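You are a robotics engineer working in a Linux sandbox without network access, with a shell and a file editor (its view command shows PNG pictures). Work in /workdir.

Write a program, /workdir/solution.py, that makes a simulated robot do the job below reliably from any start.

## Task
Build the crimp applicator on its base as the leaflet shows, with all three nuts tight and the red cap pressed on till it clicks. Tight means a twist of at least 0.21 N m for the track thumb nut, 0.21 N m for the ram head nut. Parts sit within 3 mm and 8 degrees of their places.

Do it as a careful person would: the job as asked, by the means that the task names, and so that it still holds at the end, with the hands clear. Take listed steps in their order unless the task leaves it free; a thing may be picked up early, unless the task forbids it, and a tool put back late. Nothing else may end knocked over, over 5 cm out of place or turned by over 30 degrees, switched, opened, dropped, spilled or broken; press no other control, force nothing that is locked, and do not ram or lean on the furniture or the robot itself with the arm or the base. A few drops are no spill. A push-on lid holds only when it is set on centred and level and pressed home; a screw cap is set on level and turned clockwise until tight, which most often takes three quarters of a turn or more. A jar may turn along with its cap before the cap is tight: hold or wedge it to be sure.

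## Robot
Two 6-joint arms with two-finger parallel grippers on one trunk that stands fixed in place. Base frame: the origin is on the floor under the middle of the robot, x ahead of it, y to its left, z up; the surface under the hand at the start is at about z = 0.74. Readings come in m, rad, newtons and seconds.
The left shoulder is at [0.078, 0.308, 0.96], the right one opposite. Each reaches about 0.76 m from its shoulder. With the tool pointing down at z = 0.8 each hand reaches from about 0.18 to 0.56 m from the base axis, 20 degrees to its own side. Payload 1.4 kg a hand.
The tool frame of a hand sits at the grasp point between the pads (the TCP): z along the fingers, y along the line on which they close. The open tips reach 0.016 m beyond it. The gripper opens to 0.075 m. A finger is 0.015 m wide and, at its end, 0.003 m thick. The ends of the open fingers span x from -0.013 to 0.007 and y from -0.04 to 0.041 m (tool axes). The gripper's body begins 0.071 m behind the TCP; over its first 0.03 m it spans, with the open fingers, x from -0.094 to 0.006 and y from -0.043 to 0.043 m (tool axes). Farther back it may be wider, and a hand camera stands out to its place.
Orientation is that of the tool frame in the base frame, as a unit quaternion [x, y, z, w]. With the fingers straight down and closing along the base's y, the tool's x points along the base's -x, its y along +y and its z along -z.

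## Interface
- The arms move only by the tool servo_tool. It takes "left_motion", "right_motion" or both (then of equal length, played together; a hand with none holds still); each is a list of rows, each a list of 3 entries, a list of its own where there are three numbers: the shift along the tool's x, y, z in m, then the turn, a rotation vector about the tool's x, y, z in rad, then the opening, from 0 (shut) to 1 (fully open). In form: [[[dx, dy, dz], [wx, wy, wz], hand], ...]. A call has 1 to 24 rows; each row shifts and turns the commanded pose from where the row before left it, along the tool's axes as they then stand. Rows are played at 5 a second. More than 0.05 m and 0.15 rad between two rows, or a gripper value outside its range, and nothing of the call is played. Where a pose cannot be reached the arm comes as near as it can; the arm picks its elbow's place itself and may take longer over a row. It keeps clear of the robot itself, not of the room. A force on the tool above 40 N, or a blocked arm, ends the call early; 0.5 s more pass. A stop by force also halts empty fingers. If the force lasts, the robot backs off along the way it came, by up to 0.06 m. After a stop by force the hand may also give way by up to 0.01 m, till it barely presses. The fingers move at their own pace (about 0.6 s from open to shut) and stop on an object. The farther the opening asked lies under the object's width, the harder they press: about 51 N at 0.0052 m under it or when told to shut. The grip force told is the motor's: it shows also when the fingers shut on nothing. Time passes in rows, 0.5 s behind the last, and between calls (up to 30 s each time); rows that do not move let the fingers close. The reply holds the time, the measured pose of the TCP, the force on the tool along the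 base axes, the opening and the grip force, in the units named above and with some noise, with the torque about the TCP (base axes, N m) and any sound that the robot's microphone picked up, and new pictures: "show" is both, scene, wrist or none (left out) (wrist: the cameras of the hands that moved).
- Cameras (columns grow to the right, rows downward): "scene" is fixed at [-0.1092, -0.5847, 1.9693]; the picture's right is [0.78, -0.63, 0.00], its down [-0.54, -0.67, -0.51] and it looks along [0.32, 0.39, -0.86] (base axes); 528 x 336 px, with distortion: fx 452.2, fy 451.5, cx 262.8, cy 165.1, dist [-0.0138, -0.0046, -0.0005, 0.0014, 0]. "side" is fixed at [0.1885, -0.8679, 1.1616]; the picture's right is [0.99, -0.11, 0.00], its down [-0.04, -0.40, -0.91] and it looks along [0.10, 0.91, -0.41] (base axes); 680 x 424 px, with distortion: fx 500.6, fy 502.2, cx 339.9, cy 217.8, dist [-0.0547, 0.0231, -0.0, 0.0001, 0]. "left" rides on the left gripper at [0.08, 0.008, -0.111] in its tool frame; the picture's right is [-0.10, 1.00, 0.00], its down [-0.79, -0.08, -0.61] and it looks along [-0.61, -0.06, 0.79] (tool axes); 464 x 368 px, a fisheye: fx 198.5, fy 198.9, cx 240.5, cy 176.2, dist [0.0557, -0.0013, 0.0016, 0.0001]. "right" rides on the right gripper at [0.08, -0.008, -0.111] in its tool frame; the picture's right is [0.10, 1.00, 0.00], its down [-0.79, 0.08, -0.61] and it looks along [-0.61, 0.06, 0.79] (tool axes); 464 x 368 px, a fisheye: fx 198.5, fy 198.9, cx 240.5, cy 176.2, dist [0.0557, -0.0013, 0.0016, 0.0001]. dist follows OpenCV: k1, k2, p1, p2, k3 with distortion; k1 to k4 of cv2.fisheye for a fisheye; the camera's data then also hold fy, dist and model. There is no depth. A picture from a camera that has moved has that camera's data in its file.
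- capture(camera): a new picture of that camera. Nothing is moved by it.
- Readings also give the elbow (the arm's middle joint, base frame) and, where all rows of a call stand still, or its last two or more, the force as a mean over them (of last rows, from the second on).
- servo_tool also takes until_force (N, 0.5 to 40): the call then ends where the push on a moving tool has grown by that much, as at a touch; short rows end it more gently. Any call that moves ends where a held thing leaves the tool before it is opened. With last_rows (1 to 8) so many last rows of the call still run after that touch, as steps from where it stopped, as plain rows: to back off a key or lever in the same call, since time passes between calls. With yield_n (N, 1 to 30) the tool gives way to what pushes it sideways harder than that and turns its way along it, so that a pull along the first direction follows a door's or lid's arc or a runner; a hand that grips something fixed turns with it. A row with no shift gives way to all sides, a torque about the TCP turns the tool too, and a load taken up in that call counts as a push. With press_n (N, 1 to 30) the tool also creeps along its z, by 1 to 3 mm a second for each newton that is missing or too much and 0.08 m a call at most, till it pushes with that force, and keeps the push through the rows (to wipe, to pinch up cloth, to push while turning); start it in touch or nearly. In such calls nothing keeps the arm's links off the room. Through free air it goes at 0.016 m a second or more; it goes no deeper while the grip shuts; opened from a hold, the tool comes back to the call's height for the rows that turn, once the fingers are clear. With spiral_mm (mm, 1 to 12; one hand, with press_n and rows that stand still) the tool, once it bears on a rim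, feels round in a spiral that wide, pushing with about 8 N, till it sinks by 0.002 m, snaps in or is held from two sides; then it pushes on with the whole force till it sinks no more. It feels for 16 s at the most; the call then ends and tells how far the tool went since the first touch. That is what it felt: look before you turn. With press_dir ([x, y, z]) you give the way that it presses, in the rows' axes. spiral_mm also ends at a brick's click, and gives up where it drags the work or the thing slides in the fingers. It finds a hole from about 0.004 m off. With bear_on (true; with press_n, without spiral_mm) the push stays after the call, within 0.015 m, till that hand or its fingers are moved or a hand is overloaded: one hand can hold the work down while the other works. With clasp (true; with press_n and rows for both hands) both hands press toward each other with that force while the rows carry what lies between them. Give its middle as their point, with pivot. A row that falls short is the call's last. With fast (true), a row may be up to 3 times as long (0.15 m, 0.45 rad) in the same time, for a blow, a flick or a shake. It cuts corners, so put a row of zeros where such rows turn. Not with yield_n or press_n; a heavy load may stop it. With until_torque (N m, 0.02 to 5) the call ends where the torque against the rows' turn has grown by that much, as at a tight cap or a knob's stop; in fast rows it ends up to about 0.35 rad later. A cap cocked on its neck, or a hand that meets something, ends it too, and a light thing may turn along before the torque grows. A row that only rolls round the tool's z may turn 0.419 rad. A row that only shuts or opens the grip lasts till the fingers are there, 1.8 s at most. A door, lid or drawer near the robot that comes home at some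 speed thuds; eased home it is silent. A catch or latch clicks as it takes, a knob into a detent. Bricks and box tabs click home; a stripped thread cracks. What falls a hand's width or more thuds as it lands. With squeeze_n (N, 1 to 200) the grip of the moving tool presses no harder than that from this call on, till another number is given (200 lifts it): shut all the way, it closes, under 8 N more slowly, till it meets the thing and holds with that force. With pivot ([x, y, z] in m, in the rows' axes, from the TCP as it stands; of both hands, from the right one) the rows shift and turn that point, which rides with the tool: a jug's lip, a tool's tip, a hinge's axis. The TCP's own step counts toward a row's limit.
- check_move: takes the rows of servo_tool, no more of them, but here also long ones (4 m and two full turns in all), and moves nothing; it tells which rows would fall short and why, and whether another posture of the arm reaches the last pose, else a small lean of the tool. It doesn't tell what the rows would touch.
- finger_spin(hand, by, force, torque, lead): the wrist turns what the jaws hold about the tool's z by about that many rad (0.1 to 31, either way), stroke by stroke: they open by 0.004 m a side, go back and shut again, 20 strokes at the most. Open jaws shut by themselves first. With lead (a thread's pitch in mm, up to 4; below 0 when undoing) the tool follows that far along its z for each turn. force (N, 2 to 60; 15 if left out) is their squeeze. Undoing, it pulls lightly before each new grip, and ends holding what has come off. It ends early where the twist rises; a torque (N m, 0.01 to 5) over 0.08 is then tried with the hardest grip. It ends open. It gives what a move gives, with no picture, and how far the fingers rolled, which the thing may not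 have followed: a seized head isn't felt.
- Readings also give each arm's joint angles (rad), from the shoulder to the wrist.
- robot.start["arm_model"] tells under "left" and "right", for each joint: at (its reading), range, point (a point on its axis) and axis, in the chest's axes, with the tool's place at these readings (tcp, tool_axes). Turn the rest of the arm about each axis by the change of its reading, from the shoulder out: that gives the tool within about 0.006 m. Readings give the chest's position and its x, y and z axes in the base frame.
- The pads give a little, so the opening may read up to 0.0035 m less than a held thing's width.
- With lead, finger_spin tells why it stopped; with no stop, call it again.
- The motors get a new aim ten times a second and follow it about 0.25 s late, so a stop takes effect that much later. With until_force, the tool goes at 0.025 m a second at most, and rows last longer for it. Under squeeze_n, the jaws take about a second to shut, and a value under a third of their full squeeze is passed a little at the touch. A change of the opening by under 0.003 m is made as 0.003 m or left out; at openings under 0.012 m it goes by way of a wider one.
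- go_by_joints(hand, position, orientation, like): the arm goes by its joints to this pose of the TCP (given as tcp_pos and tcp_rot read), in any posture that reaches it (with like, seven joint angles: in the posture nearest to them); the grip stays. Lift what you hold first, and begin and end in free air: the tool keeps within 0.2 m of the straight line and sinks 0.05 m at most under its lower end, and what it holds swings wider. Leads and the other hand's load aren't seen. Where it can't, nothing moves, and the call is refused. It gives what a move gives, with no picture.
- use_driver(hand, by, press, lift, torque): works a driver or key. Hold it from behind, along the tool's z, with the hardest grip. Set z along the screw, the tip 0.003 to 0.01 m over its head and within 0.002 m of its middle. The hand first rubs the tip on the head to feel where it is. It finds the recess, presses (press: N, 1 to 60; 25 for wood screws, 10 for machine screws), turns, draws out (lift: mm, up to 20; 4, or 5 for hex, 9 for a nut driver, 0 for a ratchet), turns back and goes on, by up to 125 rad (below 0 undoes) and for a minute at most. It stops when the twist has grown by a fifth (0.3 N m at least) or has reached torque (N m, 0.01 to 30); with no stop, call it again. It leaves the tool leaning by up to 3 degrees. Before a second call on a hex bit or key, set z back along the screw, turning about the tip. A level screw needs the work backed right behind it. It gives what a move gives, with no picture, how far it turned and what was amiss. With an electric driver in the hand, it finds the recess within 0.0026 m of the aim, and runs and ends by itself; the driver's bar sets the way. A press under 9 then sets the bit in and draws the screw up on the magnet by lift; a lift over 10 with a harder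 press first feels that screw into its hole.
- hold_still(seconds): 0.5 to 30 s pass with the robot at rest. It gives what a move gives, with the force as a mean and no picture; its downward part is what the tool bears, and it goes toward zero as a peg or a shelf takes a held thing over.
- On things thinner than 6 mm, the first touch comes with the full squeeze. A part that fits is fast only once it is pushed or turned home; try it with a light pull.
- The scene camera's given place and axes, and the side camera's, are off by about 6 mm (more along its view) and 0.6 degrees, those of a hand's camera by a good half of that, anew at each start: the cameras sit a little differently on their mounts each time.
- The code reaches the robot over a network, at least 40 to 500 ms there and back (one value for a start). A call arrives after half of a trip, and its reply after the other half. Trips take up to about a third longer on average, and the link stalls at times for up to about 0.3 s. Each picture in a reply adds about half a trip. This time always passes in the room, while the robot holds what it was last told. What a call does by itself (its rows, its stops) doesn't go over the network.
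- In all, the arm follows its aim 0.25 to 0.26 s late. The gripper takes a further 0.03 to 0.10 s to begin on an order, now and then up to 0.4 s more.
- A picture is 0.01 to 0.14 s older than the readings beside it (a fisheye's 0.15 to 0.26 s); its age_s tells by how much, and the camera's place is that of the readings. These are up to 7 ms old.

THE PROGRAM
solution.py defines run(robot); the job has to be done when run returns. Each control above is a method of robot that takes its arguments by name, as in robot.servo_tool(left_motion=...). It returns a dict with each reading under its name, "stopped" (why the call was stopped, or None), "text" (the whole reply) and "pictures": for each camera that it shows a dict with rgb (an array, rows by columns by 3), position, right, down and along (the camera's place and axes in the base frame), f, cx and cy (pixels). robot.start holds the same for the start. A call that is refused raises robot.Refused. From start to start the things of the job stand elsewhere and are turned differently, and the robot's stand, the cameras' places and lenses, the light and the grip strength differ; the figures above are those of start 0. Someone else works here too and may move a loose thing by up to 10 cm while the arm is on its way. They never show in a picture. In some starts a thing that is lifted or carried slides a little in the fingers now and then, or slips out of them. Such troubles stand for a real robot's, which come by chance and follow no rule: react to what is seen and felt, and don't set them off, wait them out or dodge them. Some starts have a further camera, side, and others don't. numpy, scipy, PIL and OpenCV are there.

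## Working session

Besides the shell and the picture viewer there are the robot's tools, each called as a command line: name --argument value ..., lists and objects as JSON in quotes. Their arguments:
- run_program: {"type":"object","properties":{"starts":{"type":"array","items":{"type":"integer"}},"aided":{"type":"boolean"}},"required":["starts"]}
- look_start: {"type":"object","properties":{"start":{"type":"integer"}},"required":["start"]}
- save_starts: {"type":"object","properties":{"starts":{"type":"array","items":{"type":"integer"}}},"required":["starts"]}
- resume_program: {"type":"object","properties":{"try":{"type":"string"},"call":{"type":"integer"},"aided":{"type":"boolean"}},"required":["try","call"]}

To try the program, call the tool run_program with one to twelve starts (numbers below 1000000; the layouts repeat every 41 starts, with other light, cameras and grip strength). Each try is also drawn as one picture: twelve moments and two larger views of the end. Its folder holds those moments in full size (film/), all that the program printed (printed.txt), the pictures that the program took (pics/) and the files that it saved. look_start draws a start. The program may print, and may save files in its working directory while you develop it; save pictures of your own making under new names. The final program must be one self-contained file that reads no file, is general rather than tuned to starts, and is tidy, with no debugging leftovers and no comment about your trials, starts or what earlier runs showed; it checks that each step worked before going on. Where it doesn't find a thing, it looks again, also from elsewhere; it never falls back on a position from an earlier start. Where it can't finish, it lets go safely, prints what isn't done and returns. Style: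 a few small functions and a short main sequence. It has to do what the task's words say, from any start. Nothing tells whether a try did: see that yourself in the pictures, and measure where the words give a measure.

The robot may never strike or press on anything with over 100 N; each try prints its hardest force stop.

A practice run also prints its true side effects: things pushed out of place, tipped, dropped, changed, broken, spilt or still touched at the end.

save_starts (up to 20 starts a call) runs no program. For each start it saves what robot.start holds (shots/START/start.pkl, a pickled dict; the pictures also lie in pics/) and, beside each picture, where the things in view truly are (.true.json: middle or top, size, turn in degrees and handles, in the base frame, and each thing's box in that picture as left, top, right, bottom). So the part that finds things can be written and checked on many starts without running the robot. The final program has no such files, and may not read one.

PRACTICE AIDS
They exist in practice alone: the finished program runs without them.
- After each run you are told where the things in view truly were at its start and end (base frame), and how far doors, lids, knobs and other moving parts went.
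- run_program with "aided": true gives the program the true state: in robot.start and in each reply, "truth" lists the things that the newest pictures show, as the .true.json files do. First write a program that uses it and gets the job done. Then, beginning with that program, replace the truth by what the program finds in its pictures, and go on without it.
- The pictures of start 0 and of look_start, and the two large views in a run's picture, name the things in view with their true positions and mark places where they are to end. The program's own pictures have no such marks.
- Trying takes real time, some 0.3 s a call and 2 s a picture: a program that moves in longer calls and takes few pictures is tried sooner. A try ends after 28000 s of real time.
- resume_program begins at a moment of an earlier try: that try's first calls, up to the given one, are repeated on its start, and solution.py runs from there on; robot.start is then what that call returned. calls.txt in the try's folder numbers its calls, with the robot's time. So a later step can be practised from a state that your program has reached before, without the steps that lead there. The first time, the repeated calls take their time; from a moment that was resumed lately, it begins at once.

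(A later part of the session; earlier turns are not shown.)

```bash
cd /workdir; cat src/e_arm.py src/l_handling.py src/p_job.py
```

```text
# ---------------------------------------------------------------- one arm

FRICTION = np.array([0.17, 0.8, 0.33, 0.22, 0.25, 0.2]) * DEG
STIFFNESS = np.array([80.0, 80, 80, 20, 12, 10])
BACKLASH = 0.16 * DEG
SHOULDER = np.array([0, 1, 0, 0, 0, 0])
PARKED = np.array([0, 0.1, 1.62, 1.42, 0, 0])
# Doubts about an arm's joint zeros, sag, backlash, stand and camera mount.
TUNING_DOUBT = np.r_[spread(0, 3)[3:], spread(0, 3)[3:], np.array([0.01, 0.1, 0.15, 0.6, 0.6, 0.01]) * DEG,
                     np.array([0.2, 0.04, 0.04, 0.04, 0.04, 0.1]) * DEG, spread(3, 0.7), spread(3.5, 0.4)]


class Arm:
    def __init__(self, robot, side):
        self.robot, self.side, self.sign = robot, side, {"right": 1, "left": -1}[side]
        self.tuning, self.slack, self.droop = np.zeros(30), np.zeros(6), np.zeros(6)
        self.joints, self.grip, self.load, self.stop, self.heard = None, 1.0, None, "", ""
        self.read(robot.start)
        self.aim = forward(self.sign, self.joints)
        self.told_mount = inverse(self.aim) @ camera_pose(robot.start["pictures"][side])
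        self.sight = View(robot.start["pictures"][side], self.told_mount)

    def read(self, reply):
        """Takes in a reply; the joint angles are sharpened with the finer reading of the hand's pose."""
        self.reply = reply
        angles = np.array(reply[self.side + "_joint angles"])[[0, 1, 3, 4, 5, 6]] - [0, 0, 0, 0, np.pi / 2, 0]
        joints = angles * [self.sign, 1, 1, 1, self.sign, self.sign]
        told = pose(reply[self.side + "_tcp_pos"], Rotation.from_quat(reply[self.side + "_tcp_rot"]).as_matrix())
        noise = np.r_[spread(0.1, 0.07), np.full(6, 0.04 * DEG)]
        rates = np.vstack([jacobian(self.sign, joints), np.eye(6)]) / noise[:, None]
        errors = np.r_[gap(told, forward(self.sign, joints)), np.zeros(6)] / noise
        self.pass_through(joints + np.linalg.lstsq(rates, errors, rcond=None)[0])
        self.width, self.force = reply[self.side + "_width"], np.array(reply[self.side + "_wrist_force"])

    def call(self, tool, **arguments):
        try:
            reply = getattr(self.robot, tool)(**arguments)
        except self.robot.Refused as refusal:
            raise Trouble(f"the {self.side} arm refused a move: {refusal}") from None
        self.heard += " ".join(line for line in reply["text"].split("\n") if line.startswith("heard"))
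        if "heard" in reply["text"]:
            note("  ", [line for line in reply["text"].split("\n") if "heard" in line])
        return reply

    def pass_through(self, joints):
        if self.joints is not None:
            self.slack = np.clip(self.slack + (joints - self.joints) / BACKLASH, -1, 1)
        self.joints = joints

    def errors(self, joints, slack, tuning):
        return tuning[:6] + tuning[6:12] * weight_levers(self.sign, joints) - tuning[12:18] * slack

    def stand(self, tuning):
        foot = pose(shoulder(self.sign))
        return nudged(foot, tuning[18:24]) @ inverse(foot)

    def hand_at(self, joints, slack=0.0, tuning=None):
        """Where the hand truly is when the motors read these angles."""
        tuning = self.tuning if tuning is None else tuning
        return self.stand(tuning) @ forward(self.sign, joints + self.errors(joints, slack, tuning))

    def joints_for(self, hands):
        true = backward(self.sign, inverse(self.stand(self.tuning)) @ hands)
        joints = true
        for _ in range(3):
            joints = true - self.errors(joints, 0.0, self.tuning)
        return joints

    @property
    def hand(self):
        return self.hand_at(self.joints, self.slack)

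    @property
    def mount(self):
        return nudged(self.told_mount, self.tuning[24:])

    def would_see(self, hands, points):
        """For each pose of the open hand and each point: whether the camera would have it in its picture."""
        local, sight = carry(inverse(hands), points).reshape(-1, 3), self.sight.moved(self.mount)
        shown = sight.within(sight.project(local), 12)
        shown[shown] = ~hidden(sight.eye, local[shown], hand_shape(75).planes, -3 * MM)
        return shown.reshape(len(hands), -1)

    def body(self):
        """The hand and what it holds, as things in the room."""
        things = [(hand_with_camera(round(self.width / MM)), self.hand)]
        return things + [(self.load.shape, self.hand @ self.load.in_hand)] if self.load else things

    def zones(self):
        return [(LINK_ZONE, at) for at in links(self.sign, self.joints)] + [(HAND_ZONE, self.hand)]

    def look(self):
        """A picture from the hand's camera, taken again if the arm had not come to rest."""
        for _ in range(4):
            before = self.joints
            reply = self.call("servo_tool", **{self.side + "_motion": [[[0, 0, 0], [0, 0, 0], self.grip]]}, show="wrist")
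            self.read(reply)
            if np.abs(self.joints - before).max() < 0.5 * DEG:
                break
            note("  not at rest", (self.joints - before) / DEG)
        picture = reply["pictures"][self.side]
        record(self, reply)
        riders = [(hand_shape(round(self.width / MM)), self.hand)]
        if self.load:
            riders.append((self.load.shape, self.hand @ self.load.in_hand))
        return View(picture, self.hand @ self.mount, riders)

    def send(self, aims, grip=None, rest=2, **options):
        """Plays the motor aims as rows, with one grip for all or one for each. Returns whether all were played."""
        targets = list(forward(self.sign, np.reshape(aims, (-1, 6))))
        grips = np.clip(np.broadcast_to(self.grip if grip is None else grip, max(len(targets), 1)), 0, 1).tolist()
        limits = np.array([0.048, 0.145]) * (3 if options.get("fast") else 1)
        last, rows, self.grip = self.aim, [], grips[-1]
        for target, opening in zip(targets, grips):
            start, way = last, gap(target, last)
            count = int((norm(way.reshape(2, 3)) / limits).max()) + 1
            for i in range(count):
                following = nudged(start, way * (i + 1) / count)
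                last, step = following, gap(inverse(last) @ following, np.eye(4)).round(7)
                rows.append([step[:3].tolist(), step[3:].tolist(), opening])
        rows += [[[0, 0, 0], [0, 0, 0], self.grip]] * rest
        for first in range(0, len(rows), 24):
            reply = self.call("servo_tool", **{self.side + "_motion": rows[first:first + 24]}, **options)
            if reply["stopped"] or "short" in reply["text"]:
                note("stopped:", reply["stopped"], [line for line in reply["text"].split("\n") if "short" in line])
                self.read(reply)
                self.aim, self.grip, self.stop = forward(self.sign, self.joints), grips[0], reply["stopped"] or ""
                self.anchor(forward(self.sign, self.aim_for(self.joints)))
                return False
        self.aim, self.reply = last, reply
        return True

    def anchor(self, aim):
        """Aims the motors at a pose near by, so that the commanded pose is known exactly."""
        like = np.insert(self.joints * [self.sign, 1, 1, 1, self.sign, self.sign] + [0, 0, 0, 0, np.pi / 2, 0], 2, 0)
        with contextlib.suppress(Trouble):
            self.read(self.call("go_by_joints", hand=self.side, position=aim[:3, 3].tolist(), like=like.tolist(),
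                                orientation=Rotation.from_matrix(aim[:3, :3]).as_quat().tolist()))
            self.aim = aim

    def follow(self, path, grip=None, rest=2, free=True, push=0.0):
        """Moves through the joint angles of the path, with the aims leading by the joints' friction."""
        aims, last, way = [], self.joints, np.zeros(6)
        for joints in path:
            moving = np.abs(joints - last) > 0.03 * DEG
            way, last = np.where(moving, np.sign(joints - last), way), np.where(moving, joints, last)
            aims.append(self.aim_for(joints) + way * FRICTION)
        if not self.send(np.array(aims) + push, grip, rest):
            raise Surprise(f"the {self.side} arm was stopped")
        for joints in path[:-1]:
            self.pass_through(joints)
        self.read(self.reply)
        if free:
            self.droop = np.clip(self.droop + 0.4 * (path[-1] - self.joints), -1.5 * DEG, 1.5 * DEG)

    def strain(self, joints, force):
        """How far the aims must lead the joints for the hand to bear on something with this force."""
        return jacobian(self.sign, joints)[:3].T @ force / STIFFNESS

    def aim_for(self, joints):
        """The aims that hold the joints at these angles against the weight of the arm and its load."""
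        return joints + self.droop + (self.strain(joints, self.load.kind.weight * UP) if self.load else 0)

    def bear(self, joints, force, shake=0):
        """Pushes toward the posture with the force, shaking the joints loose so many times."""
        lead = self.strain(joints, force)
        aim = self.aim_for(joints) + lead + FRICTION * SHOULDER * np.sign(lead)
        signs = np.array([(1, 0, 1, -1, 1, 1), (1, 0, -1, 1, -1, -1), (-1, 0, -1, 1, -1, 1), (-1, 0, 1, -1, 1, -1)] * shake)
        if not self.send([aim, *(aim + signs.reshape(-1, 6) * (2 * FRICTION + 0.3 * DEG)), aim], rest=1):
            raise Trouble(f"the {self.side} arm was stopped")
        self.read(self.reply)

    def straight(self, start, goal, pace):
        """The joint angles along a straight line of the hand."""
        step = gap(goal, start)
        count = int(max(norm(step[:3]) / pace, norm(step[3:]) / 0.12)) + 1
        path = self.joints_for(nudged(start, np.arange(1, count + 1)[:, None] / count * step))
        if joint_room(path).min() < -0.04:
            raise Trouble(f"the {self.side} arm can't go straight there")
        return path

    def glide(self, goal, pace=10 * MM, **options):
        self.follow(self.straight(self.hand_at(self.joints), goal, pace), **options)

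    def open_to(self, width, rest=3, **options):
        self.send([], width / OPENING, rest, **options)
        self.read(self.reply)

    def bulk(self, joints, things, width=None, limit=15 * MM):
        """How far the hand and its load stay from the things in these postures."""
        hands = self.hand_at(joints)
        room = clearance(hand_with_camera(round((width or self.width) / MM)), hands, things, limit)
        if self.load:
            room = np.minimum(room, clearance(self.load.shape, hands @ self.load.in_hand, things, limit))
        return room

    def between(self, start, goal, pace):
        hands = forward(self.sign, np.linspace(start, goal, 9))
        steps = gap(hands[1:], hands[:-1])
        count = max(8 * norm(steps[:, :3]).max() / pace, 8 * norm(steps[:, 3:]).max() / 0.13, np.abs(goal - start).max() / 0.11)
        return np.linspace(start, goal, int(count) + 2)[1:]

    def exits(self, joints):
        """Postures over this one: straight up if that is in reach, else by raising the shoulder."""
        heights = np.array([0.03, 0.06, 0.1, 0.14, 0.2])
        over = self.joints_for(raised(self.hand_at(joints), heights))
        lifted = np.clip(joints + heights[:, None] / 0.45 * [0, -1, 0, 1, 0, 0], JOINT_LOW, JOINT_HIGH)
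        return np.where(joint_room(over)[:, None] > 0.02, over, lifted)

    def route(self, goal, things, width):
        """The shortest chain of postures that leads clear of the things."""
        hubs = [PARKED + [swing * self.sign, 0, 0, 0, 0, 0] for swing in (-0.5, 0, 0.45)]
        stops = np.array([self.joints, goal, *self.exits(self.joints), *self.exits(goal), *hubs])
        places = self.hand_at(stops)[:, :3, 3]
        lengths = norm(places[:, None] - places) + 0.05 * norm(stops[:, None] - stops) + 0.01
        end_rooms, clear = self.bulk(stops[:2], things, width) - 1.5 * MM, set()
        while True:
            before, chain = dijkstra(lengths, indices=1, return_predecessors=True)[1], [0]
            if before[0] < 0:
                raise Trouble(f"the {self.side} arm finds no clear way")
            while chain[-1] != 1:
                chain.append(before[chain[-1]])
            for a, b in sorted(set(zip(chain, chain[1:])) - clear):
                leg = self.between(stops[a], stops[b], 12 * MM)
                from_ends = norm(self.hand_at(leg)[:, None, :3, 3] - places[:2])
                needed = np.minimum(14 * MM, (end_rooms + 0.15 * np.maximum(from_ends - 0.03, 0)).min(1))
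                if (self.bulk(leg, things, width) < needed).any():
                    lengths[a, b] = lengths[b, a] = np.inf
                    break
                clear.add((a, b))
            else:
                return stops[chain]

    def travel(self, goal, things, width=None):
        """Goes to the posture by a way that stays clear of the things, and opens to the width as it arrives."""
        if joint_room(goal) < -0.02:
            raise Trouble(f"the {self.side} arm can't reach there")
        if width and width < self.width - 3 * MM:
            self.open_to(width, rest=1)
        stops, path = self.route(goal, things, self.width), []
        for a, b in zip(stops, stops[1:]):
            path += [*self.between(a, b, 0.03), b]
        grips = np.full(len(path), self.grip)
        if width and width > self.width + 3 * MM:
            cramped = np.flatnonzero(self.bulk(np.array(path[:-2] or path), things, width) < 10 * MM)
            grips[min(cramped.max(initial=-1) + 2, len(path) - 1):] = width / OPENING
        self.follow(path, grips, rest=0)


# ---------------------------------------------------------------- taking parts and setting them down

STAND_OFF = 32 * MM
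TOUCH = 9.0


def fit_held(arm, view, others, swing=1.0):
    """Measures where the held part is in the hand; it may have slid or swung between the pads."""
    part, pads, error = arm.load, arm.hand @ shift(z=FINGER_TIP - 4 * MM), close_error(arm.load.kind, 0.15)
    swing = max(swing, 1 if part.kind.size < 0.065 else 3)

    def fit_near(in_hand, millimetres, degrees, tries):
        at = arm.hand @ in_hand
        return best_fit(part.shape, at, [view], swayed(at, pads, spread(millimetres, degrees)), others, tries, error)

    found = fit_near(part.as_taken, (1.5, 0.4, 0.7), (0.7, swing, 0.7), 3)
    if np.abs(gap(part.in_hand, part.as_taken) / spread(1, 2)).max() > 1:
        last = fit_near(part.in_hand, (1.5, 0.4, 0.7), (0.7, swing, 0.7), 3)
        found = last if last.merit > 1.05 * found.merit else found
    if found.support < 0.42:
        slid = fit_near(part.in_hand, (4, 0.5, 3), (1, 7, 1.5), 16)
        note("  slid?", "%.2f/%.2f %.2f/%.2f" % (found.support, found.likeness, slid.support, slid.likeness), mmdeg(gap(inverse(arm.hand) @ slid.at, part.in_hand)))
        found = slid if slid.merit > max(1.2 * found.merit + 0.05, 0.9) else found
    note("  held", round(found.support, 2), "like %.2f" % found.likeness, found.count, mmdeg(gap(inverse(arm.hand) @ found.at, part.in_hand)))
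    if found.merit > 0.65 and found.count > 15:
        part.in_hand = inverse(arm.hand) @ found.at


def stand_off(bench, arm, hand, width):
    """Brings the hand to where it can go straight on to the pose, and returns the camera's view from there."""
    bench.call_on(arm)
    joints = arm.joints_for(hand @ shift(z=-STAND_OFF))
    joints = joints if joint_room(joints) > 0 else arm.joints_for(raised(hand, 0.03))
    roomy = (wide for wide in (0.045, 0.032) if wide > width and arm.bulk(joints[None], bench.things(), wide)[0] > 7 * MM)
    arm.travel(joints, bench.obstacles(arm), next(roomy, width))
    return arm.look()


def pinch(arm, goal, width):
    """From the stand-off: goes to the pose and shuts the fingers on something of that width."""
    try:
        arm.glide(goal @ shift(z=-0.022), grip=(width + TAKING_SLACK) / OPENING, rest=1)
        for number in range(3):
            droop = arm.droop
            arm.glide(goal, pace=5 * MM, rest=1 + (number == 0))
            miss = gap(inverse(goal) @ arm.hand, np.eye(4))
            note("   reach", mmdeg(miss), arm.force)
            if arm.force[2] > TOUCH and arm.hand[2, 3] > goal[2, 3] + MM:
                arm.droop = droop
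                arm.glide(raised(goal, arm.hand[2, 3] - goal[2, 3] + 1.5 * MM), free=False, rest=1)
                note("   touched", mmdeg(gap(inverse(goal) @ arm.hand, np.eye(4))), arm.force)
                break
            if norm(miss[:3] * [1, 0.6, 1]) < 1.7 * MM:
                break
        arm.open_to(0, rest=1)
        note("  shut", mmdeg(gap(inverse(goal) @ arm.hand, np.eye(4))), "width %.1f of %.1f" % (arm.width / MM, width / MM))
        if not -3.5 * MM < arm.width - width < 2 * MM:
            raise Trouble("the fingers missed their hold")
    except Trouble:
        withdraw(arm, max(width + TAKING_SLACK, arm.width + 4 * MM))
        raise


def take(bench, part, move, attempt):
    arm, lift = move.arm, bench.lift(part)
    view = stand_off(bench, arm, part.at @ move.hold, move.width + TAKING_SLACK)
    if len(view.visible(part.shape, part.at, bench.things(part))[0]) > WELL_SEEN / 4:
        found = seen_again(bench, part, view)
        if found.merit < max(0.65 - 0.04 * attempt, 0.4):
            bench.misses += [] if part.sure else [(part.kind, part.centre)]
            raise Trouble(f"the {part.kind.name} is not under the hand")
        part.at = found.at
    goal = part.at @ move.hold
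    pinch(arm, goal, move.width)
    slip = gap(inverse(arm.hand) @ goal, np.eye(4)) * [1, 0, 1, 0, 1, 0]
    part.in_hand = part.as_taken = nudged(np.eye(4), slip) @ inverse(move.hold)
    bench.loose.remove(part)
    arm.load = part
    view = arm.look()
    fit_held(arm, view, bench.things(), 1 if part.level else 4)
    show(view, part.shape, arm.hand @ part.in_hand)
    start = arm.hand
    arm.glide(raised(start, lift + 6 * MM), pace=8 * MM, free=False, rest=1)
    note("  lifted", mmdeg(gap(arm.hand, start)), arm.force, "w %.1f" % (arm.width / MM))


def withdraw(arm, width):
    """Opens the fingers to the width and draws them back."""
    for _ in range(3):
        if arm.width < min(width, OPENING) - 2.5 * MM:
            arm.open_to(width, rest=1)
    arm.load = None
    try:
        path = arm.straight(arm.hand, arm.hand @ shift(z=-STAND_OFF), 8 * MM)
    except Trouble:
        path = arm.between(arm.joints, arm.exits(arm.joints)[0], 8 * MM)
    arm.follow(path, width / OPENING, free=False, rest=0)


def let_go(arm, slack):
    """Eases off, opens the fingers by the slack and draws them back."""
    width = arm.width + 1 * MM + slack
    arm.send([arm.joints + arm.droop] * 2, [arm.grip, width / OPENING], rest=0)
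    arm.read(arm.reply)
    withdraw(arm, width)


def set_down(bench, arm, at):
    part = arm.load
    part.at = at
    arm.travel(arm.joints_for(raised(at, bench.lift(part)) @ inverse(part.in_hand)), bench.obstacles(arm))
    view = arm.look()
    fit_held(arm, view, [])
    show(view, part.shape, arm.hand @ part.in_hand)
    goal = at @ inverse(part.in_hand)
    arm.glide(goal, pace=4 * MM, free=False, rest=0)
    arm.bear(arm.joints_for(goal), -2.0 * UP)
    note("  set down", mmdeg(gap(arm.hand, goal)), arm.force)
    part.at = pose(gap(arm.hand, goal)[:3] * [1, 1, 0]) @ at
    bench.loose.append(part)
    let_go(arm, TAKING_SLACK)


def set_aside(bench, arm):
    """Puts the held part on a free spot, or else back where it was."""
    part = arm.load
    poses = products(pose(free_spots(bench, part)), ROUND, part.kind.resting(np.zeros(3), np.array(part.kind.rests)), part.kind.alike[::2])
    best = handiest(bench, arm, poses, TAKING_SLACK, 30 * MM) if len(poses) else None
    set_down(bench, arm, part.at if best is None else poses[best])


# ---------------------------------------------------------------- the job

ATTEMPTS = 14


def fetch(bench, step, attempt):
    """Takes the step's part, setting it down and taking it anew as needed. Returns the arm and the part's spin."""
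    for _ in range(6):
        parts = sorted((part for part in bench.loose if part.kind is step.kind and part.merit), key=lambda part: -part.merit)
        if not parts:
            raise Surprise(f"the {step.kind.name} is not to be seen")
        part = parts[attempt // 2 % len(parts)]
        examine(bench, part, attempt)
        if make_way(bench, part):
            continue
        move = plan(bench, part, step, whim=min(attempt // 2, 3))
        take(bench, part, move, attempt)
        if move.stopover is None:
            return move.arm, move.spin
        set_down(bench, move.arm, move.stopover)
    raise Trouble(f"the {step.kind.name} does not come to lie as it should")


def notice_drops(bench):
    for arm in bench.arms:
        if arm.load and arm.width < 2 * MM:
            arm.load.at, arm.load.merit, bench.stale = on_table(arm.hand), 0, True
            bench.loose.append(arm.load)
            arm.load = None


def put_in(bench, step, attempt):
    """Brings the step's part into its place from wherever it is. Returns the arm, and whether it felt the seat."""
    arm = next((arm for arm in bench.arms if arm.load), None)
    if arm:
        if bench.stale:
            bench.find_base(arm)
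            fit_held(arm, arm.look(), [], swing=5)
        for spins in step.leanings[:, None] @ step.kind.alike:
            best = handiest(bench, arm, raised(bench.base @ step.seat, 2 * MM) @ spins, LEAVING_SLACK, step.descent)
            if best is not None and (attempt % 2 == 0 or step.kind.is_tall or bench.stale):
                return arm, Mounting(bench, arm, step, spins[best]).run()
        set_aside(bench, arm)
    if bench.stale:
        bench.find_base(bench.arms[0])
        survey(bench)
    arm, spin = fetch(bench, step, attempt)
    return arm, Mounting(bench, arm, step, spin).run()


def carry_out(bench, step):
    """Does one line of the leaflet, and tries again after whatever goes wrong."""
    for attempt in range(ATTEMPTS):
        note("STEP", STEPS.index(step), step.kind.name, "attempt", attempt)
        try:
            if step not in bench.seated:
                arm, felt_home = put_in(bench, step, attempt)
            else:
                arm, felt_home = bench.arms[step.place[1] < 0], False
                bench.find_base(arm)
            if step.kind in NUTS:
                arm, felt_home = Screwing(bench, step).run(), True
            return check_seat(bench, arm, step, felt_home)
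        except Trouble as trouble:
            note("TROUBLE", trouble)
            print(f"{step.kind.name}: {trouble}")
            bench.stale |= isinstance(trouble, Surprise) or attempt % 3 == 2
            notice_drops(bench)
    raise Trouble(f"gave up on the {step.kind.name}")


def leave(bench):
    """Puts down what a hand still holds and takes both hands clear."""
    for arm in bench.arms:
        with contextlib.suppress(Trouble):
            if arm.load:
                set_aside(bench, arm)
        with contextlib.suppress(Trouble):
            park(arm, bench.obstacles(arm))
```

```bash
cd /workdir; cat src/n_screwing.py; grep -n "STEP 19" -A45 runs/047_start25/log.txt | head -62 | cut -c1-170; echo; grep -n "STEP 19" -A62 runs/047_start27/log.txt | head -64| cut -c1-150
```

```text
# ---------------------------------------------------------------- screwing a nut down

SNUG, TIGHT = 0.18, 0.36
THREAD_TURNS, PITCH = 6.2, 1 * MM
STROKE_SLACK = 11 * MM
STROKE_PACE = np.array([0.05, 0.08, 0.12, 0.15, 0.15, 0.4])


def stroke_rows(joints):
    """How many rows it takes from each posture to the next, for the hand to stay on its arc."""
    return np.abs(np.diff(joints, axis=0) / STROKE_PACE).max(1)


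def best_stroke(bench, step):
    """The arm, the hold and the two ends of the stroke that turns the seated nut fastest, well within reach."""
    seat = bench.base @ step.seat
    station = Station(bench, step.kind, seat, bench.things(step), STROKE_SLACK, 10 * MM)
    holds, _, own = grasps(step.kind)
    choices, best = np.flatnonzero(np.arange(len(own)) // len(TILTS) == 1), (np.inf,)
    for side, grasp in itertools.product((0, 1), choices):
        station.check(grasp)
        joints = np.tile(bench.arms[side].joints_for(raised(seat, 3 * MM) @ ROUND @ holds[grasp]), (2, 1))
        costs, rows = np.tile(station.costs[side, grasp], 2), stroke_rows(joints)
        costs[~((joints[:, 2] > 0.7) & (np.abs(joints[:, 3:5]).max(1) < 1.38))] = np.inf
        for first, count in itertools.product(np.flatnonzero(np.isfinite(costs[:len(ROUND)])), range(1, 14)):
            cost = 3 * (12 + 2 * rows[first:first + count].sum()) / count + costs[first:first + count + 1].max() / 2
            if cost < best[0]:
                best = cost, bench.arms[side], holds[grasp], first * 15 * DEG, (first + count) * 15 * DEG
    if len(best) == 1:
        raise Trouble(f"no hand can turn the {step.kind.name}")
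    return best[1:]


class Screwing:
    """A hand at a nut that sits on its thread. Angles are those of the hand about the thread."""

    def __init__(self, bench, step):
        self.bench, self.step, self.width = bench, step, grasps(step.kind)[1][0]
        self.arm, self.hold, self.low, self.high = best_stroke(bench, step)
        note("screw", self.arm.side, self.low / DEG, self.high / DEG, "tilt", np.arccos(-self.hold[2, 2]) / DEG)
        self.seat, self.stops = bench.base @ step.seat, 0

    @property
    def angle(self):
        middle = (self.low + self.high) / 2
        return middle + heading(inverse(self.seat @ turn("z", middle)) @ self.arm.hand @ inverse(self.hold))

    def hands(self, angles):
        return raised(self.seat, 0.6 * PITCH * max(THREAD_TURNS - 1 - self.bench.turns, 0)) @ turn("z", angles) @ self.hold

    def arc(self, start, end, pace, force=0.0):
        """The motor aims that take the hand from one angle to the other while it bears down with the force."""
        arm, angles = self.arm, np.linspace(start, end, 30)
        rows = np.r_[0, np.cumsum(np.maximum(stroke_rows(arm.joints_for(self.hands(angles))), abs(end - start) / 29 / pace))]
        path = arm.joints_for(self.hands(np.interp(np.linspace(0, rows[-1], int(rows[-1]) + 2), rows, angles)))
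        return path[1:] + arm.droop + FRICTION * np.sign(np.diff(path, axis=0)) + [arm.strain(each, -force * UP) for each in path[1:]]

    def regrip(self):
        """Opens the fingers, goes back to the stroke's beginning and shuts them."""
        arm, back, wide = self.arm, self.arc(self.angle, self.high, 0.4), (self.width + STROKE_SLACK) / OPENING
        played = arm.send([backward(arm.sign, arm.aim), *back, back[-1], back[-1]], [wide] * (len(back) + 2) + [0], 0, fast=True)
        arm.read(arm.reply)
        if not played or abs(arm.width - self.width) > 4 * MM:
            raise Trouble(f"the {self.step.kind.name} is not between the fingers")

    def stroke(self):
        """Turns the nut: fast till it is snug, then slowly. Counts how often in a row the twist has stopped the hand."""
        arm = self.arm
        if self.stops:
            played = arm.send(self.arc(self.high, max(self.low, self.high - 1.2), 0.06, 2), rest=0, until_torque=TIGHT)
        else:
            played = arm.send(self.arc(self.high, self.low, 0.4, 2), rest=0, fast=True, until_torque=SNUG)
        arm.read(arm.reply)
        self.bench.turns += (self.high - self.angle) / (2 * np.pi)
        self.stops = 0 if played else self.stops + 1
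        note("   stroke %.0f total %.2f" % ((self.high - self.angle) / DEG, self.bench.turns), self.stops, (inverse(self.hands(0) @ inverse(self.hold)) @ arm.hand @ inverse(self.hold))[:3, 3] / MM, "w %.1f" % (arm.width / MM), arm.force, arm.reply[arm.side + "_ft_torque"])
        if not played and "torque" not in arm.stop:
            raise Trouble(f"the hand is stopped in turning the {self.step.kind.name}")

    def run(self):
        """Screws the nut down till it withstands the twist for tight again and again. Returns the arm that did it."""
        arm, bench, wide = self.arm, self.bench, self.width + STROKE_SLACK
        view = stand_off(bench, arm, self.hands(self.high), wide)
        self.seat = stud_base(bench, self.step, view) @ self.step.seat
        show(view, self.step.kind.shape, self.seat)
        try:
            arm.glide(self.hands(self.high), pace=6 * MM, grip=wide / OPENING)
            for _ in range(int((THREAD_TURNS + 2) * 2 * np.pi / (self.high - self.low)) + 8):
                self.regrip()
                self.stroke()
                if self.stops >= (3 if bench.turns > THREAD_TURNS - 1.5 else 7):
                    return arm
        finally:
            withdraw(arm, wide)
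        raise Trouble(f"the {self.step.kind.name} does not come tight")
552:1199 STEP 19 head nut attempt 0
553-1206   choices 52 [(1.41, 0.48, 0.69, 'L', 0), (1.4, 0.47, 0.68, 'L', 0), (1.39, 0.48, 0.67, 'L', 0), (1.38, 0.48, 0.67, 'L', 0)]
554-1206   examined head nut 0.48 like 0.69 211 moved 3.1 True 
555-1207 plan head nut share 0.0 lean 0 1.5 [('right', 0, 2, 15.0, 0, [0.56, -0.13, 0.86], [0.0, 0.0, 1.0])]
556-1212   hover 0.36 like 0.68 104 [-0.94 -0.99  0.21 -0.    0.    0.  ]
557-1213    reach [-1.31 -0.47 -0.83 -0.05  0.13 -0.12] [1.6 0.1 1.1]
558-1214   shut [-1.42 -1.17 -0.67  0.21  0.08 -0.07] width 26.6 of 27.5
559-1214   held 0.45 like 0.76 91 [ 0.23 -0.   -0.29 -0.17 -0.22 -0.05]
560-1215   lifted [ 0.62  0.02 35.29 -0.04 -0.34 -0.06] [-0.5  0.4 -0.8] w 26.6
561-1219   base 0.59 264 [ 1.54 -1.91  0.81 -0.26  0.42 -0.08]
562-1219   ram 0.49 25 [-0.01 -0.03  0.    0.1  -0.02  0.39]
563-1219   held 0.45 like 0.74 91 [-0.12 -0.1  -0.08  0.21 -0.27  0.05]
564-1222   peck aim [-0.04 -0.06  0.  ] got [-3.38  1.5   0.12] h -2.3 F [-0.8  0.   3.2]
565-1224   base 0.57 272 [ 0.26 -1.88 -0.85 -0.13  0.7  -0.15]
566-1224   ram 0.48 25 [ 0.05 -0.08 -0.02  0.19  0.04  0.27]
567-1224   held 0.44 like 0.73 91 [ 0.07  0.05 -0.02 -0.14 -0.04 -0.04]
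568-1224   depth by camera 0.4
569-1228   peck aim [-0.04 -0.06  0.  ] got [-1.06 -0.06 -0.02] h -2.4 F [-4.9 -1.5  3.7]
570-1230   base 0.54 274 [ 0.65 -2.7  -0.95 -0.07  0.26 -0.22]
571-1230   ram 0.51 25 [-0.03 -0.03  0.01  0.09 -0.03  0.64]
572-1230   held 0.45 like 0.76 91 [ 0.05 -0.05  0.    0.17  0.21  0.05]
573-1230   depth by camera 0.4
574-1234   peck aim [ 0.4  -0.21  0.  ] got [ 1.27 -1.   -0.09] h -1.8 F [2.1 1.1 5.7]
575-1236   base 0.59 278 [ 0.62 -1.08 -0.56 -0.01  0.23 -0.1 ]
576-1236   ram 0.48 24 [-0.04 -0.07  0.01  0.21 -0.04  0.27]
577-1236   held 0.48 like 0.79 91 [-0.1   0.01 -0.01 -0.02 -0.2  -0.01]
578-1236   depth by camera 0.4
579-1240   peck aim [0.12 0.13 0.  ] got [-1.63 -0.31 -0.06] h -2.5 F [-2.6 -2.6  3.1]
580-1242   base 0.58 279 [-0.51 -0.09 -1.06 -0.02  0.3   0.02]
581-1242   ram 0.4 22 [-0.02 -0.08  0.    0.17 -0.02  0.18]
582-1242   held 0.45 like 0.78 91 [ 0.03  0.02  0.05 -0.03  0.05 -0.01]
583-1242   depth by camera 0.4
584-1246   peck aim [0.17 0.17 0.  ] got [0.36 0.35 0.09] h -2.0 F [-0.7 -0.4  3.5]
585-1248   base 0.59 278 [ 0.18 -0.75 -0.66 -0.11  0.23 -0.03]
586-1248   ram 0.41 24 [-0.03 -0.11  0.01  0.24 -0.03  0.23]
587-1248   held 0.48 like 0.79 91 [-0.17 -0.01 -0.03 -0.01 -0.39 -0.  ]
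588-1248   depth by camera 0.5
589-1251   peck aim [ 0.16 -0.48  0.  ] got [ 2.3  -0.68 -0.01] h -2.4 F [0.8 1.  5.3]
590-1253   base 0.56 275 [ 0.29 -1.97 -0.99 -0.14  0.18 -0.05]
591-1253   ram 0.43 26 [0.01 0.02 0.01 0.01 0.03 0.42]
592-1253   held 0.45 like 0.75 91 [0.07 0.   0.02 0.02 0.19 0.01]
593-1253   depth by camera 0.7
594-1255    ['heard: thud']
595-1256 screw right 345.0 420.0 tilt 22.499999999999986
596-1258   base 0.48 383 [ 0.92 -1.64 -0.76  0.15  0.14 -0.13]
597-1258   ram 0.62 85 [-0.36 -0.07  0.1   0.09 -0.45  0.45]
--
599:1262 STEP 19 head nut attempt 1
600-1265 search 0.4936346714084139 0.5646733163997827 302 [ 0.53 -0.07  0.74]
601-1265 screw right 345.0 420.0 tilt 22.499999999999986
602-1268   base 0.47 411 [-0.06  0.75 -0.79  0.18  0.11  0.14]
603-1268   ram 0.59 85 [-0.3  -0.06  0.07  0.09 -0.53  0.4 ]
604-1271 TROUBLE the head nut is not between the fingers
605:1271 STEP 19 head nut attempt 2
606-1274 search 0.49087066214073233 0.5446477447826558 289 [ 0.53 -0.08  0.74]
607-1275 screw right 345.0 420.0 tilt 22.499999999999986
608-1277   base 0.45 404 [ 0.4  -0.69 -0.75  0.13  0.12  0.07]
609-1277   ram 0.57 85 [-0.34 -0.06  0.12  0.07 -0.44  0.41]
610-1281 TROUBLE the head nut is not between the fingers
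611:1281 STEP 19 head nut attempt 3
612-1284 search 0.4986874503502959 0.5863132871430495 290 [ 0.53 -0.08  0.74]
613-1284 screw right 345.0 420.0 tilt 22.499999999999986

481:1167 STEP 19 head nut attempt 0
482-1175   choices 22 [(1.49, 0.45, 0.73, 'L', 0), (1.49, 0.45, 0.73, 'L', 0), (1.44, 0.45, 0.73, 'L', 0), (1.44, 0.45, 0.73, 'L', 0)]
483-1175   examined head nut 0.45 like 0.73 223 moved 1.3 True 
484-1175 plan head nut share 0.0 lean 0 1.2 [('right', 0, 2, 7.5, 0, [0.47, -0.05, 0.86], [0.0, 0.0, 1.0])]
485-1178   hover 0.2 like 0.63 113 [-0.28  0.57  0.6  -0.03  0.01  0.  ]
486-1179    reach [-0.05 -0.64  0.45  0.24  0.45  0.15] [-0.3 -0.5  0.6]
487-1180   shut [ 0.17 -0.61  1.05  0.08  0.37  0.14] width 27.0 of 27.5
488-1181   slid? 0.27/0.65 0.26/0.66 [ 0.76  0.14 -0.66 -0.02 -0.91 -0.02]
489-1181   held 0.27 like 0.65 88 [ 0.56  0.15 -0.11  0.04 -0.25  0.  ]
490-1182   lifted [ 1.42 -1.06 36.65 -0.67 -0.72 -0.3 ] [-0.2 -0.3 -1.3] w 27.0
491-1187   base 0.46 296 [ 1.22 -0.99  0.79 -0.33  0.07  0.05]
492-1187   ram 0.39 25 [-0.05  0.    0.02  0.06 -0.05  0.54]
493-1188   slid? 0.38/0.59 0.43/0.59 [ 1.82 -0.02 -1.67 -0.07  2.23 -0.02]
494-1188   held 0.38 like 0.59 89 [ 0.33 -0.06 -0.08  0.01  0.78  0.  ]
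495-1190   peck aim [ 0.02 -0.04  0.  ] got [0.79 0.46 0.1 ] h -1.1 F [0.5 0.5 4.8]
496-1194   peck aim [-0.38 -0.07  0.  ] got [-1.36 -0.84 -0.06] h -1.2 F [-1.2 -1.1  4.2]
497-1198   peck aim [-0.12 -0.06  0.  ] got [-0.82 -0.98  0.09] h -1.1 F [-2.  -1.   4.2]
498-1201   peck aim [-0.26  0.32  0.  ] got [-0.1  -0.01  0.1 ] h -1.1 F [-0.3 -0.8  5.7]
499-1204   peck aim [-0.93  1.03  0.  ] got [-0.42  0.08  0.04] h -1.2 F [-0.8 -1.1  3.8]
500-1207   peck aim [ 1.26 -0.91  0.  ] got [ 1.24 -1.49 -0.09] h -1.0 F [-0.6  0.5  4.5]
501-1210   peck aim [-1.09  1.28  0.  ] got [-1.13  0.76  0.13] h -1.2 F [-2.9 -1.3  3.6]
502-1213   peck aim [ 1.62 -0.63  0.  ] got [ 1.83 -0.2   0.02] h -1.1 F [-2.1 -1.1  4.4]
503-1216   base 0.45 300 [ 0.82 -1.3   0.44 -0.35 -0.    0.02]
504-1216   ram 0.33 25 [ 0.03 -0.04 -0.01  0.09  0.01  0.43]
505-1216   held 0.42 like 0.60 89 [-0.08  0.02 -0.01  0.07 -0.18  0.01]
506-1219   peck aim [ 0.32 -0.2   0.  ] got [-0.04 -0.8   0.24] h -0.7 F [-0.4 -0.3  4.7]
507-1222   peck aim [-0.38  1.2   0.  ] got [-0.51  0.81 -0.09] h -0.6 F [1.3 0.7 4.2]
508-1225   peck aim [ 1.39 -0.71  0.  ] got [ 1.63 -0.74 -0.15] h -1.2 F [-0.3 -0.2  5. ]
509-1228   peck aim [-1.02  1.64  0.  ] got [-0.64  1.6  -0.02] h -1.1 F [-0.5 -2.3  4.3]
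510-1231   peck aim [ 2.6  -2.47  0.  ] got [ 2.62 -1.94  0.15] h -0.8 F [-0.3 -0.9  4.6]
511-1235   peck aim [-1.91  1.33  0.  ] got [-1.83  2.1  -0.01] h -0.9 F [0.1 0.3 5.1]
512-1238   peck aim [1.35 0.94 0.  ] got [0.77 2.09 0.22] h -0.7 F [-1.  -1.3  4.6]
513-1241   peck aim [-0.17 -1.82  0.  ] got [-0.7  -1.09  0.18] h -0.9 F [-1.  -1.4  4.9]
514-1244   base 0.44 296 [ 0.36 -0.64  0.19 -0.31  0.09  0.08]
515-1244   ram 0.33 25 [ 0.01 -0.08 -0.01  0.22 -0.    0.33]
516-1244   slid? 0.41/0.60 0.43/0.60 [ 0.9   0.01 -0.82  0.02  0.83  0.01]
517-1244   held 0.41 like 0.60 88 [-0.01  0.01  0.12 -0.04 -0.07 -0.01]
518-1246   peck aim [ 0.36 -0.05  0.  ] got [ 0.46 -0.3  -0.11] h -0.6 F [-1.4 -1.   4.8]
519-1249   peck aim [-1.19  0.47  0.  ] got [-1.69  0.31 -0.04] h -5.1 F [-1.3 -0.7  3.4]
520-1252 screw right 300.0 479.99999999999994 tilt 7.500000000000012
521-1252 TROUBLE the right arm can't reach there
522:1252 STEP 19 head nut attempt 1
523-1255 search 0.3856534356679368 0.5623016829830205 323 [ 0.43 -0.    0.74]
524-1256 screw right 300.0 479.99999999999994 tilt 7.500000000000012
525-1256 TROUBLE the right arm can't reach there
526:1256 STEP 19 head nut attempt 2
527-1258 search 0.4171300065854407 0.5715622990768149 322 [ 0.43 -0.    0.74]
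528-1259 screw right 300.0 479.99999999999994 tilt 7.500000000000012
529-1259 TROUBLE the right arm can't reach there
530:1259 STEP 19 head nut attempt 3
531-1261 search 0.4078649217650662 0.5617986643536491 322 [ 0.43 -0.    0.74]
532-1262 screw right 300.0 479.99999999999994 tilt 7.500000000000012
533-1262 TROUBLE the right arm can't reach there
534:1262 STEP 19 head nut attempt 4
535-1264 search 0.41939491815074365 0.575550651550293 320 [ 0.43 -0.    0.74]
536-1264 screw right 300.0 479.99999999999994 tilt 7.500000000000012
537-1264 TROUBLE the right arm can't reach there
538:1264 STEP 19 head nut attempt 5
539-1267 search 0.4161822692525623 0.5649095144331086 322 [ 0.43 -0.    0.74]
540-1268 screw right 300.0 479.99999999999994 tilt 7.500000000000012
541-1268 TROUBLE the right arm can't reach there
542:1268 STEP 19 head nut attempt 6
543-1270 search 0.38902942761615944 0.5638962265867624 322 [ 0.43 -0.    0.74]
544-1271 screw right 300.0 479.99999999999994 tilt 7.500000000000012
```

```bash
cd /workdir; cat src/b_models.py
```

```text
# ---------------------------------------------------------------- the things of the job (mm)

STUDS = ((-15, 80), (-15, 20))
PIVOT, STOP_PIN, TOWER = (36, 70), (36, 14), (32, -50)
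PLATE_TOP, STUD_TOP, PIVOT_TOP, TOWER_TOP, BLOCK_TOP, CHANNEL_TOP = 17.8, 70, 50, 76, 30, 44
RAM_TOP, RAM_STUD_TOP = 102, 134


def base_shape():
    base = Shape().box((-60, 60), (-105, 105), (0, PLATE_TOP))
    base.box((10, 56), (-76, -24), (PLATE_TOP, TOWER_TOP)).slot(*TOWER, 20.8, 20.8, TOWER_TOP)
    base.box((-37, 10), (-68, -32), (PLATE_TOP, BLOCK_TOP))
    for x in (-3, -25):
        base.slot(x, -50, 9.1, 19, BLOCK_TOP)
    for side in (-1, 1):
        outer, inner, floor = (-50 + side * y for y in (42, 30.2, 36.6))
        for xs, ys in (((-54.85, -41.15), (outer, floor)), ((-54.85, -50.6), (inner, floor)), ((-45.4, -41.15), (inner, floor))):
            base.box(xs, ys, (PLATE_TOP, CHANNEL_TOP), edges=False)
        rim = [(-54.85, outer), (-54.85, inner), (-50.6, inner), (-50.6, floor),
               (-45.4, floor), (-45.4, inner), (-41.15, inner), (-41.15, outer)]
        for z in (PLATE_TOP, CHANNEL_TOP):
            base.line(*[(x, y, z) for x, y in rim + rim[:1]])
        for x, y in rim[:2] + rim[6:]:
            base.line((x, y, PLATE_TOP), (x, y, CHANNEL_TOP))
    for stud in STUDS:
        base.rod(*stud, 3.9, (PLATE_TOP, STUD_TOP - 0.8))
    base.rod(*PIVOT, 2.8, (PLATE_TOP, PIVOT_TOP))
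    return base.rod(*STOP_PIN, 7, (PLATE_TOP, 30)).rod(*STOP_PIN, 2.4, (30, 44))


BASE = base_shape()
TABLE = Shape().box((-2000, 2000), (-2000, 2000), (-50, 0), edges=False)
LEAFLET = Shape().solid([(x, y, z) for y in (-250, 270) for x, z in ((170, 0), (350, 270), (350, 0))], edges=False)
TRUNK = Shape().box((-80, 172), (-440, 440), (820, 870)).rod(60, 300, 62, (870, 1020)).rod(60, -300, 62, (870, 1020))
# The room that loose parts may take up, and the room of what stands beside the work.
CLUTTER = Shape().box((-300, 170), (-520, 520), (0, 112), edges=False)
NEIGHBOURS = Shape().box((-300, 400), (-900, -520), (0, 70), edges=False)
BOARD_TOP = 8
# The boards have their origins in their middles; these are their usual places beside the base.
LEFT_BOARD, LEFT_PLACE = Shape().box((-135, 135), (-130, 130), (0, BOARD_TOP)), shift(-0.05, 0.28)
RIGHT_BOARD, RIGHT_PLACE = Shape().box((-135, 135), (-132.5, 132.5), (0, BOARD_TOP)), shift(-0.05, -0.2825)


def with_holders(shape):
    return (shape.box((55, 101), (64.5, 110.5), (8, 44), "blue").box((80, 104), (-107.5, 32.5), (8, 42), "blue")
            .box((8, 32), (-101.5, 26.5), (8, 18), "blue").box((-48, -28), (-106.5, -18.5), (8, 24), "blue"))


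HOLDERS, RACK = with_holders(Shape()), with_holders(Shape().box(*RIGHT_BOARD.bounds.T / MM))

ROUND, HALVES = turn("z", np.arange(24) * 15 * DEG), turn("z", [0, np.pi])
UPRIGHT, OVER, ON_SIDE, ON_FACE = np.eye(4), turn("y", np.pi), turn("x", np.pi / 2), turn("y", np.pi / 2)


@dataclass(eq=False)
class Kind:
    """A sort of part: z is up when it sits in its place, and 0 at its underside."""
    name: str
    shape: Shape
    alike: np.ndarray  # the poses in which it looks and works as it does unturned
    rests: tuple       # the ways in which it lies still on a table
    pinches: tuple     # where fingers take it: point, closing axis, width, cost
    lift: float = 30   # how far it is raised to be clear of a holder
    weight: float = 0  # in N, where it is enough to bend the arm
    slop: int = 2      # by how many steps of tilt it may lean when let go of, and still settle as meant
    odd: tuple = ()    # further ways in which it may be found, but is never set down

    @property
    def is_round(self):
        return len(self.alike) >= len(ROUND)

    @property
    def size(self):
        return norm(np.ptp(self.shape.bounds, axis=0))

    @property
    def is_tall(self):
        return self.shape.bounds[1, 2] > 50 * MM

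    @property
    def ways(self):
        return *self.rests, *self.odd

    def stands(self, way):
        """Whether this one of its ways has a tall part on its narrow end."""
        return self.is_tall and self.ways[way] is UPRIGHT

    def centre(self, poses):
        return poses[..., :3, :] @ np.r_[self.shape.bounds.mean(0), 1]

    def lowest(self, poses):
        return carry(poses, self.shape.vertices)[..., 2].min(-1)

    def resting(self, spots, turns):
        """The part's poses when it is turned so and lies with its middle over the spots."""
        middle = self.centre(turns)
        return pose(spots) @ shift(-middle[..., 0], -middle[..., 1], -self.lowest(turns)) @ turns

    def squared(self, at):
        """The same pose of a round part, with its y axis level."""
        return at @ turn("z", np.arctan2(-at[2, 1], -at[2, 0])) if self.is_round else at


def either_way_up(alike, height):
    return products(alike, [UPRIGHT, shift(z=height * MM) @ OVER])


def ring(name, radius, height, colour, rests=(UPRIGHT,)):
    shape = Shape().rod(0, 0, radius, (0.5, height - 0.5), colour, 4.2)
    return Kind(name, shape, either_way_up(ROUND, height), rests, [((0, 0, height / 2), "y", 2 * radius, 0)])


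def dial(name, radius, colour):
    shape = Shape().rod(0, 0, radius, (0.9, 9.2), colour, 4.1)
    return Kind(name, shape, ROUND, (UPRIGHT,), [((0, 0, 5), "y", 2 * radius, 0)])


def nut(name, colour, capped):
    rim = 15.3 if capped else 14.7
    shape = Shape().rod(0, 0, 8.6, (0.4, 6.3), colour).rod(0, 0, 14, (6.3, rim), colour).circle(0, 0, 4.2, 0.4)
    if capped:
        cap = [(r * np.cos(a), r * np.sin(a), z) for a in np.arange(12) * np.pi / 6 for r, z in ((14, rim), (12, 18.8))]
        shape.solid(cap, colour, False).circle(0, 0, 12, 18.8)
    else:
        shape.circle(0, 0, 4.2, rim)
    return Kind(name, shape, ROUND, (UPRIGHT, OVER, ON_FACE), [((0, 0, 10.5), "y", 27.5, 0)], odd=(turn("y", 47.5 * DEG),))


def bar(name, xs, ys, height, colour, holes, alike, weight=0.0):
    shape = Shape().box(xs, ys, (0.15, height - 0.15), colour)
    for (y, radius), z in itertools.product(holes, (0.15, height - 0.15)):
        shape.circle(0, y, radius, z)
    pinches = [((sum(xs) / 2, sum(ys) / 2 + y, height / 2), "x", xs[1] - xs[0], abs(y) / 30) for y in (0, -12, 12)]
    return Kind(name, shape, alike, (UPRIGHT,), pinches, weight=weight)


def anvil(name, colour):
    profile = ((-9, 0.9), (9, 0.9), (-9, 20.7), (9, 20.7), (-1.6, 25.8), (1.6, 25.8))
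    shape = Shape().solid([(x, y, z) for x in (-4, 4) for y, z in profile], colour)
    return Kind(name, shape, HALVES, (UPRIGHT, ON_FACE, ON_SIDE), [((0, 0, 19), "x", 8, 0), ((0, 0, 17), "y", 18, 0.3)], slop=1)


def crimper(name, colour):
    shape = Shape().box((-4.9, 4.9), (-12.9, 12.9), (44.2, 57.8), colour).box((-3.1, 3.1), (-8, 8), (0.5, 44.2), colour)
    return Kind(name, shape, HALVES, (ON_FACE,), [((0, 0, 51), "x", 10, 0), ((0, 0, 51), "y", 26, 0)], 52, 0.5, odd=(UPRIGHT,))


def ram():
    shape = Shape().box((-10, 10), (-10, 10), (1.5, 58), "silver").box((-66, 12), (-13.9, 13.9), (58.2, 67.8), "silver")
    shape.rod(0, 0, 3.7, (67.8, 99), "silver")
    for x, z in itertools.product((-35, -57), (58.2, 67.8)):
        shape.slot(x, 0, 7, 17, z)
    pinches = [((-12, 0, 63), "y", 28, 0), ((-28, 0, 63), "y", 28, 0.5), ((0, 0, 80), "x", 7.5, 3), ((0, 0, 36), "x", 20, 1)]
    return Kind("ram", shape, UPRIGHT[None], (*turn("x", [86 * DEG, -86 * DEG]), turn("y", -45.3 * DEG)), pinches, 55, 3.4, 0)


def guard():
    shape = Shape().box((-2.5, 2.5), (-35.9, 35.9), (58.2, 69.9), "gold").box((-2.1, 2.1), (-35.8, 35.8), (0, 58.2))
    pinches = [((0, y, 63), "x", 5, abs(y) / 30) for y in (0, -12, 12)]
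    return Kind("guard", shape, HALVES, (ON_FACE,), pinches, 35, odd=(UPRIGHT,))


BUSH, WASHER = ring("pivot bush", 12.3, 12, "gold", (UPRIGHT, ON_FACE)), ring("drag washer", 10.9, 8, "orange", (UPRIGHT, ON_FACE))
SPACER = ring("track spacer", 9.9, 16, "silver", (UPRIGHT, ON_FACE))
WIRE_ANVIL, INSULATION_ANVIL = anvil("wire anvil", "gold"), anvil("insulation anvil", "silver")
WIRE_CRIMPER, INSULATION_CRIMPER = crimper("wire crimper", "gold"), crimper("insulation crimper", "silver")
WIRE_DIAL, INSULATION_DIAL = dial("wire dial", 20.85, "black"), dial("insulation dial", 16.4, "orange")
THUMB_NUT, HEAD_NUT = nut("thumb nut", "black", False), nut("head nut", "silver", True)
LEVER = bar("feed lever", (-10, 10), (-38.2, 40.2), 10, "orange", ((28.2, 4.4), (-28.2, 3.36)), either_way_up(UPRIGHT, 10))
TRACK = bar("feed track", (-20, 22), (-72, 50.3), 10, "silver", ((30, 4.3), (-30, 4.3)), UPRIGHT[None], 1.0)
GUIDE = bar("strip guide", (-12, 12), (-46, 46), 8, "black", ((30, 4.4), (-30, 4.4)), either_way_up(HALVES, 8))
CAP = Kind("red cap", Shape().rod(0, 0, 8.9, (0.3, 12.8), "red"), ROUND, (UPRIGHT, ON_FACE), [((0, 0, 7), "y", 18, 0)])
RAM, GUARD = ram(), guard()
NUTS = (THUMB_NUT, HEAD_NUT)
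LEFT_KINDS = (BUSH, LEVER, SPACER, CAP, TRACK, GUIDE, WASHER, THUMB_NUT)
# Where parts stand in their holders on the right board.
HOMES = {kind: shift(*np.array(place) * MM) for kind, place in (
    (RAM, (78, 87.5, 9.8)), (GUARD, (-37.5, -63, 10)), (WIRE_CRIMPER, (92, -2.5, 9.9)), (INSULATION_CRIMPER, (92, -72.5, 9.9)),
    (WIRE_ANVIL, (20, -2.5, 10)), (INSULATION_ANVIL, (20, -72.5, 10)))}


HOVER = 14


@dataclass(eq=False)
class Step:
    """A line of the leaflet: the part, its place on the base, and its underside's height on meeting pin or slot."""
    kind: Kind
    place: tuple
    entry: float
    span: float = 0      # how far from its middle it meets them
    leans: tuple = (0,)  # the angles at which it goes on, for a hand that can't hold it level there

    @property
    def seat(self):
        return shift(*np.array(self.place) * MM)

    @property
    def leanings(self):
        return turn("y", -np.array(self.leans) * DEG)

    @property
    def descent(self):
        return (self.entry + HOVER - self.place[2]) * MM


def on_studs(kind, height):
    return [Step(kind, (*stud, height), STUD_TOP) for stud in STUDS]


STEPS = [Step(BUSH, (*PIVOT, 18), PIVOT_TOP),
         Step(WIRE_ANVIL, (-3, -50, 20), BLOCK_TOP, 9), Step(INSULATION_ANVIL, (-25, -50, 20), BLOCK_TOP, 9),
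         Step(LEVER, (36, 42, 30), PIVOT_TOP, 28, (0, 6, 10, 13, 16, 19)), *on_studs(SPACER, 18),
         Step(CAP, (*PIVOT, 40), PIVOT_TOP), Step(TRACK, (-15, 50, 34), STUD_TOP, 30),
         Step(GUIDE, (-15, 50, 42), STUD_TOP, 30), *on_studs(WASHER, 50), *on_studs(THUMB_NUT, 58),
         Step(RAM, (*TOWER, 34), TOWER_TOP, 10),
         Step(WIRE_CRIMPER, (-3, -50, 58), RAM_TOP, 8), Step(INSULATION_CRIMPER, (-25, -50, 58), RAM_TOP, 8),
         Step(WIRE_DIAL, (*TOWER, 102), RAM_STUD_TOP), Step(INSULATION_DIAL, (*TOWER, 112), RAM_STUD_TOP),
         Step(GUARD, (-48, -50, 18), CHANNEL_TOP, 36), Step(HEAD_NUT, (*TOWER, 122), RAM_STUD_TOP)]
RAM_STEP = next(step for step in STEPS if step.kind is RAM)
```

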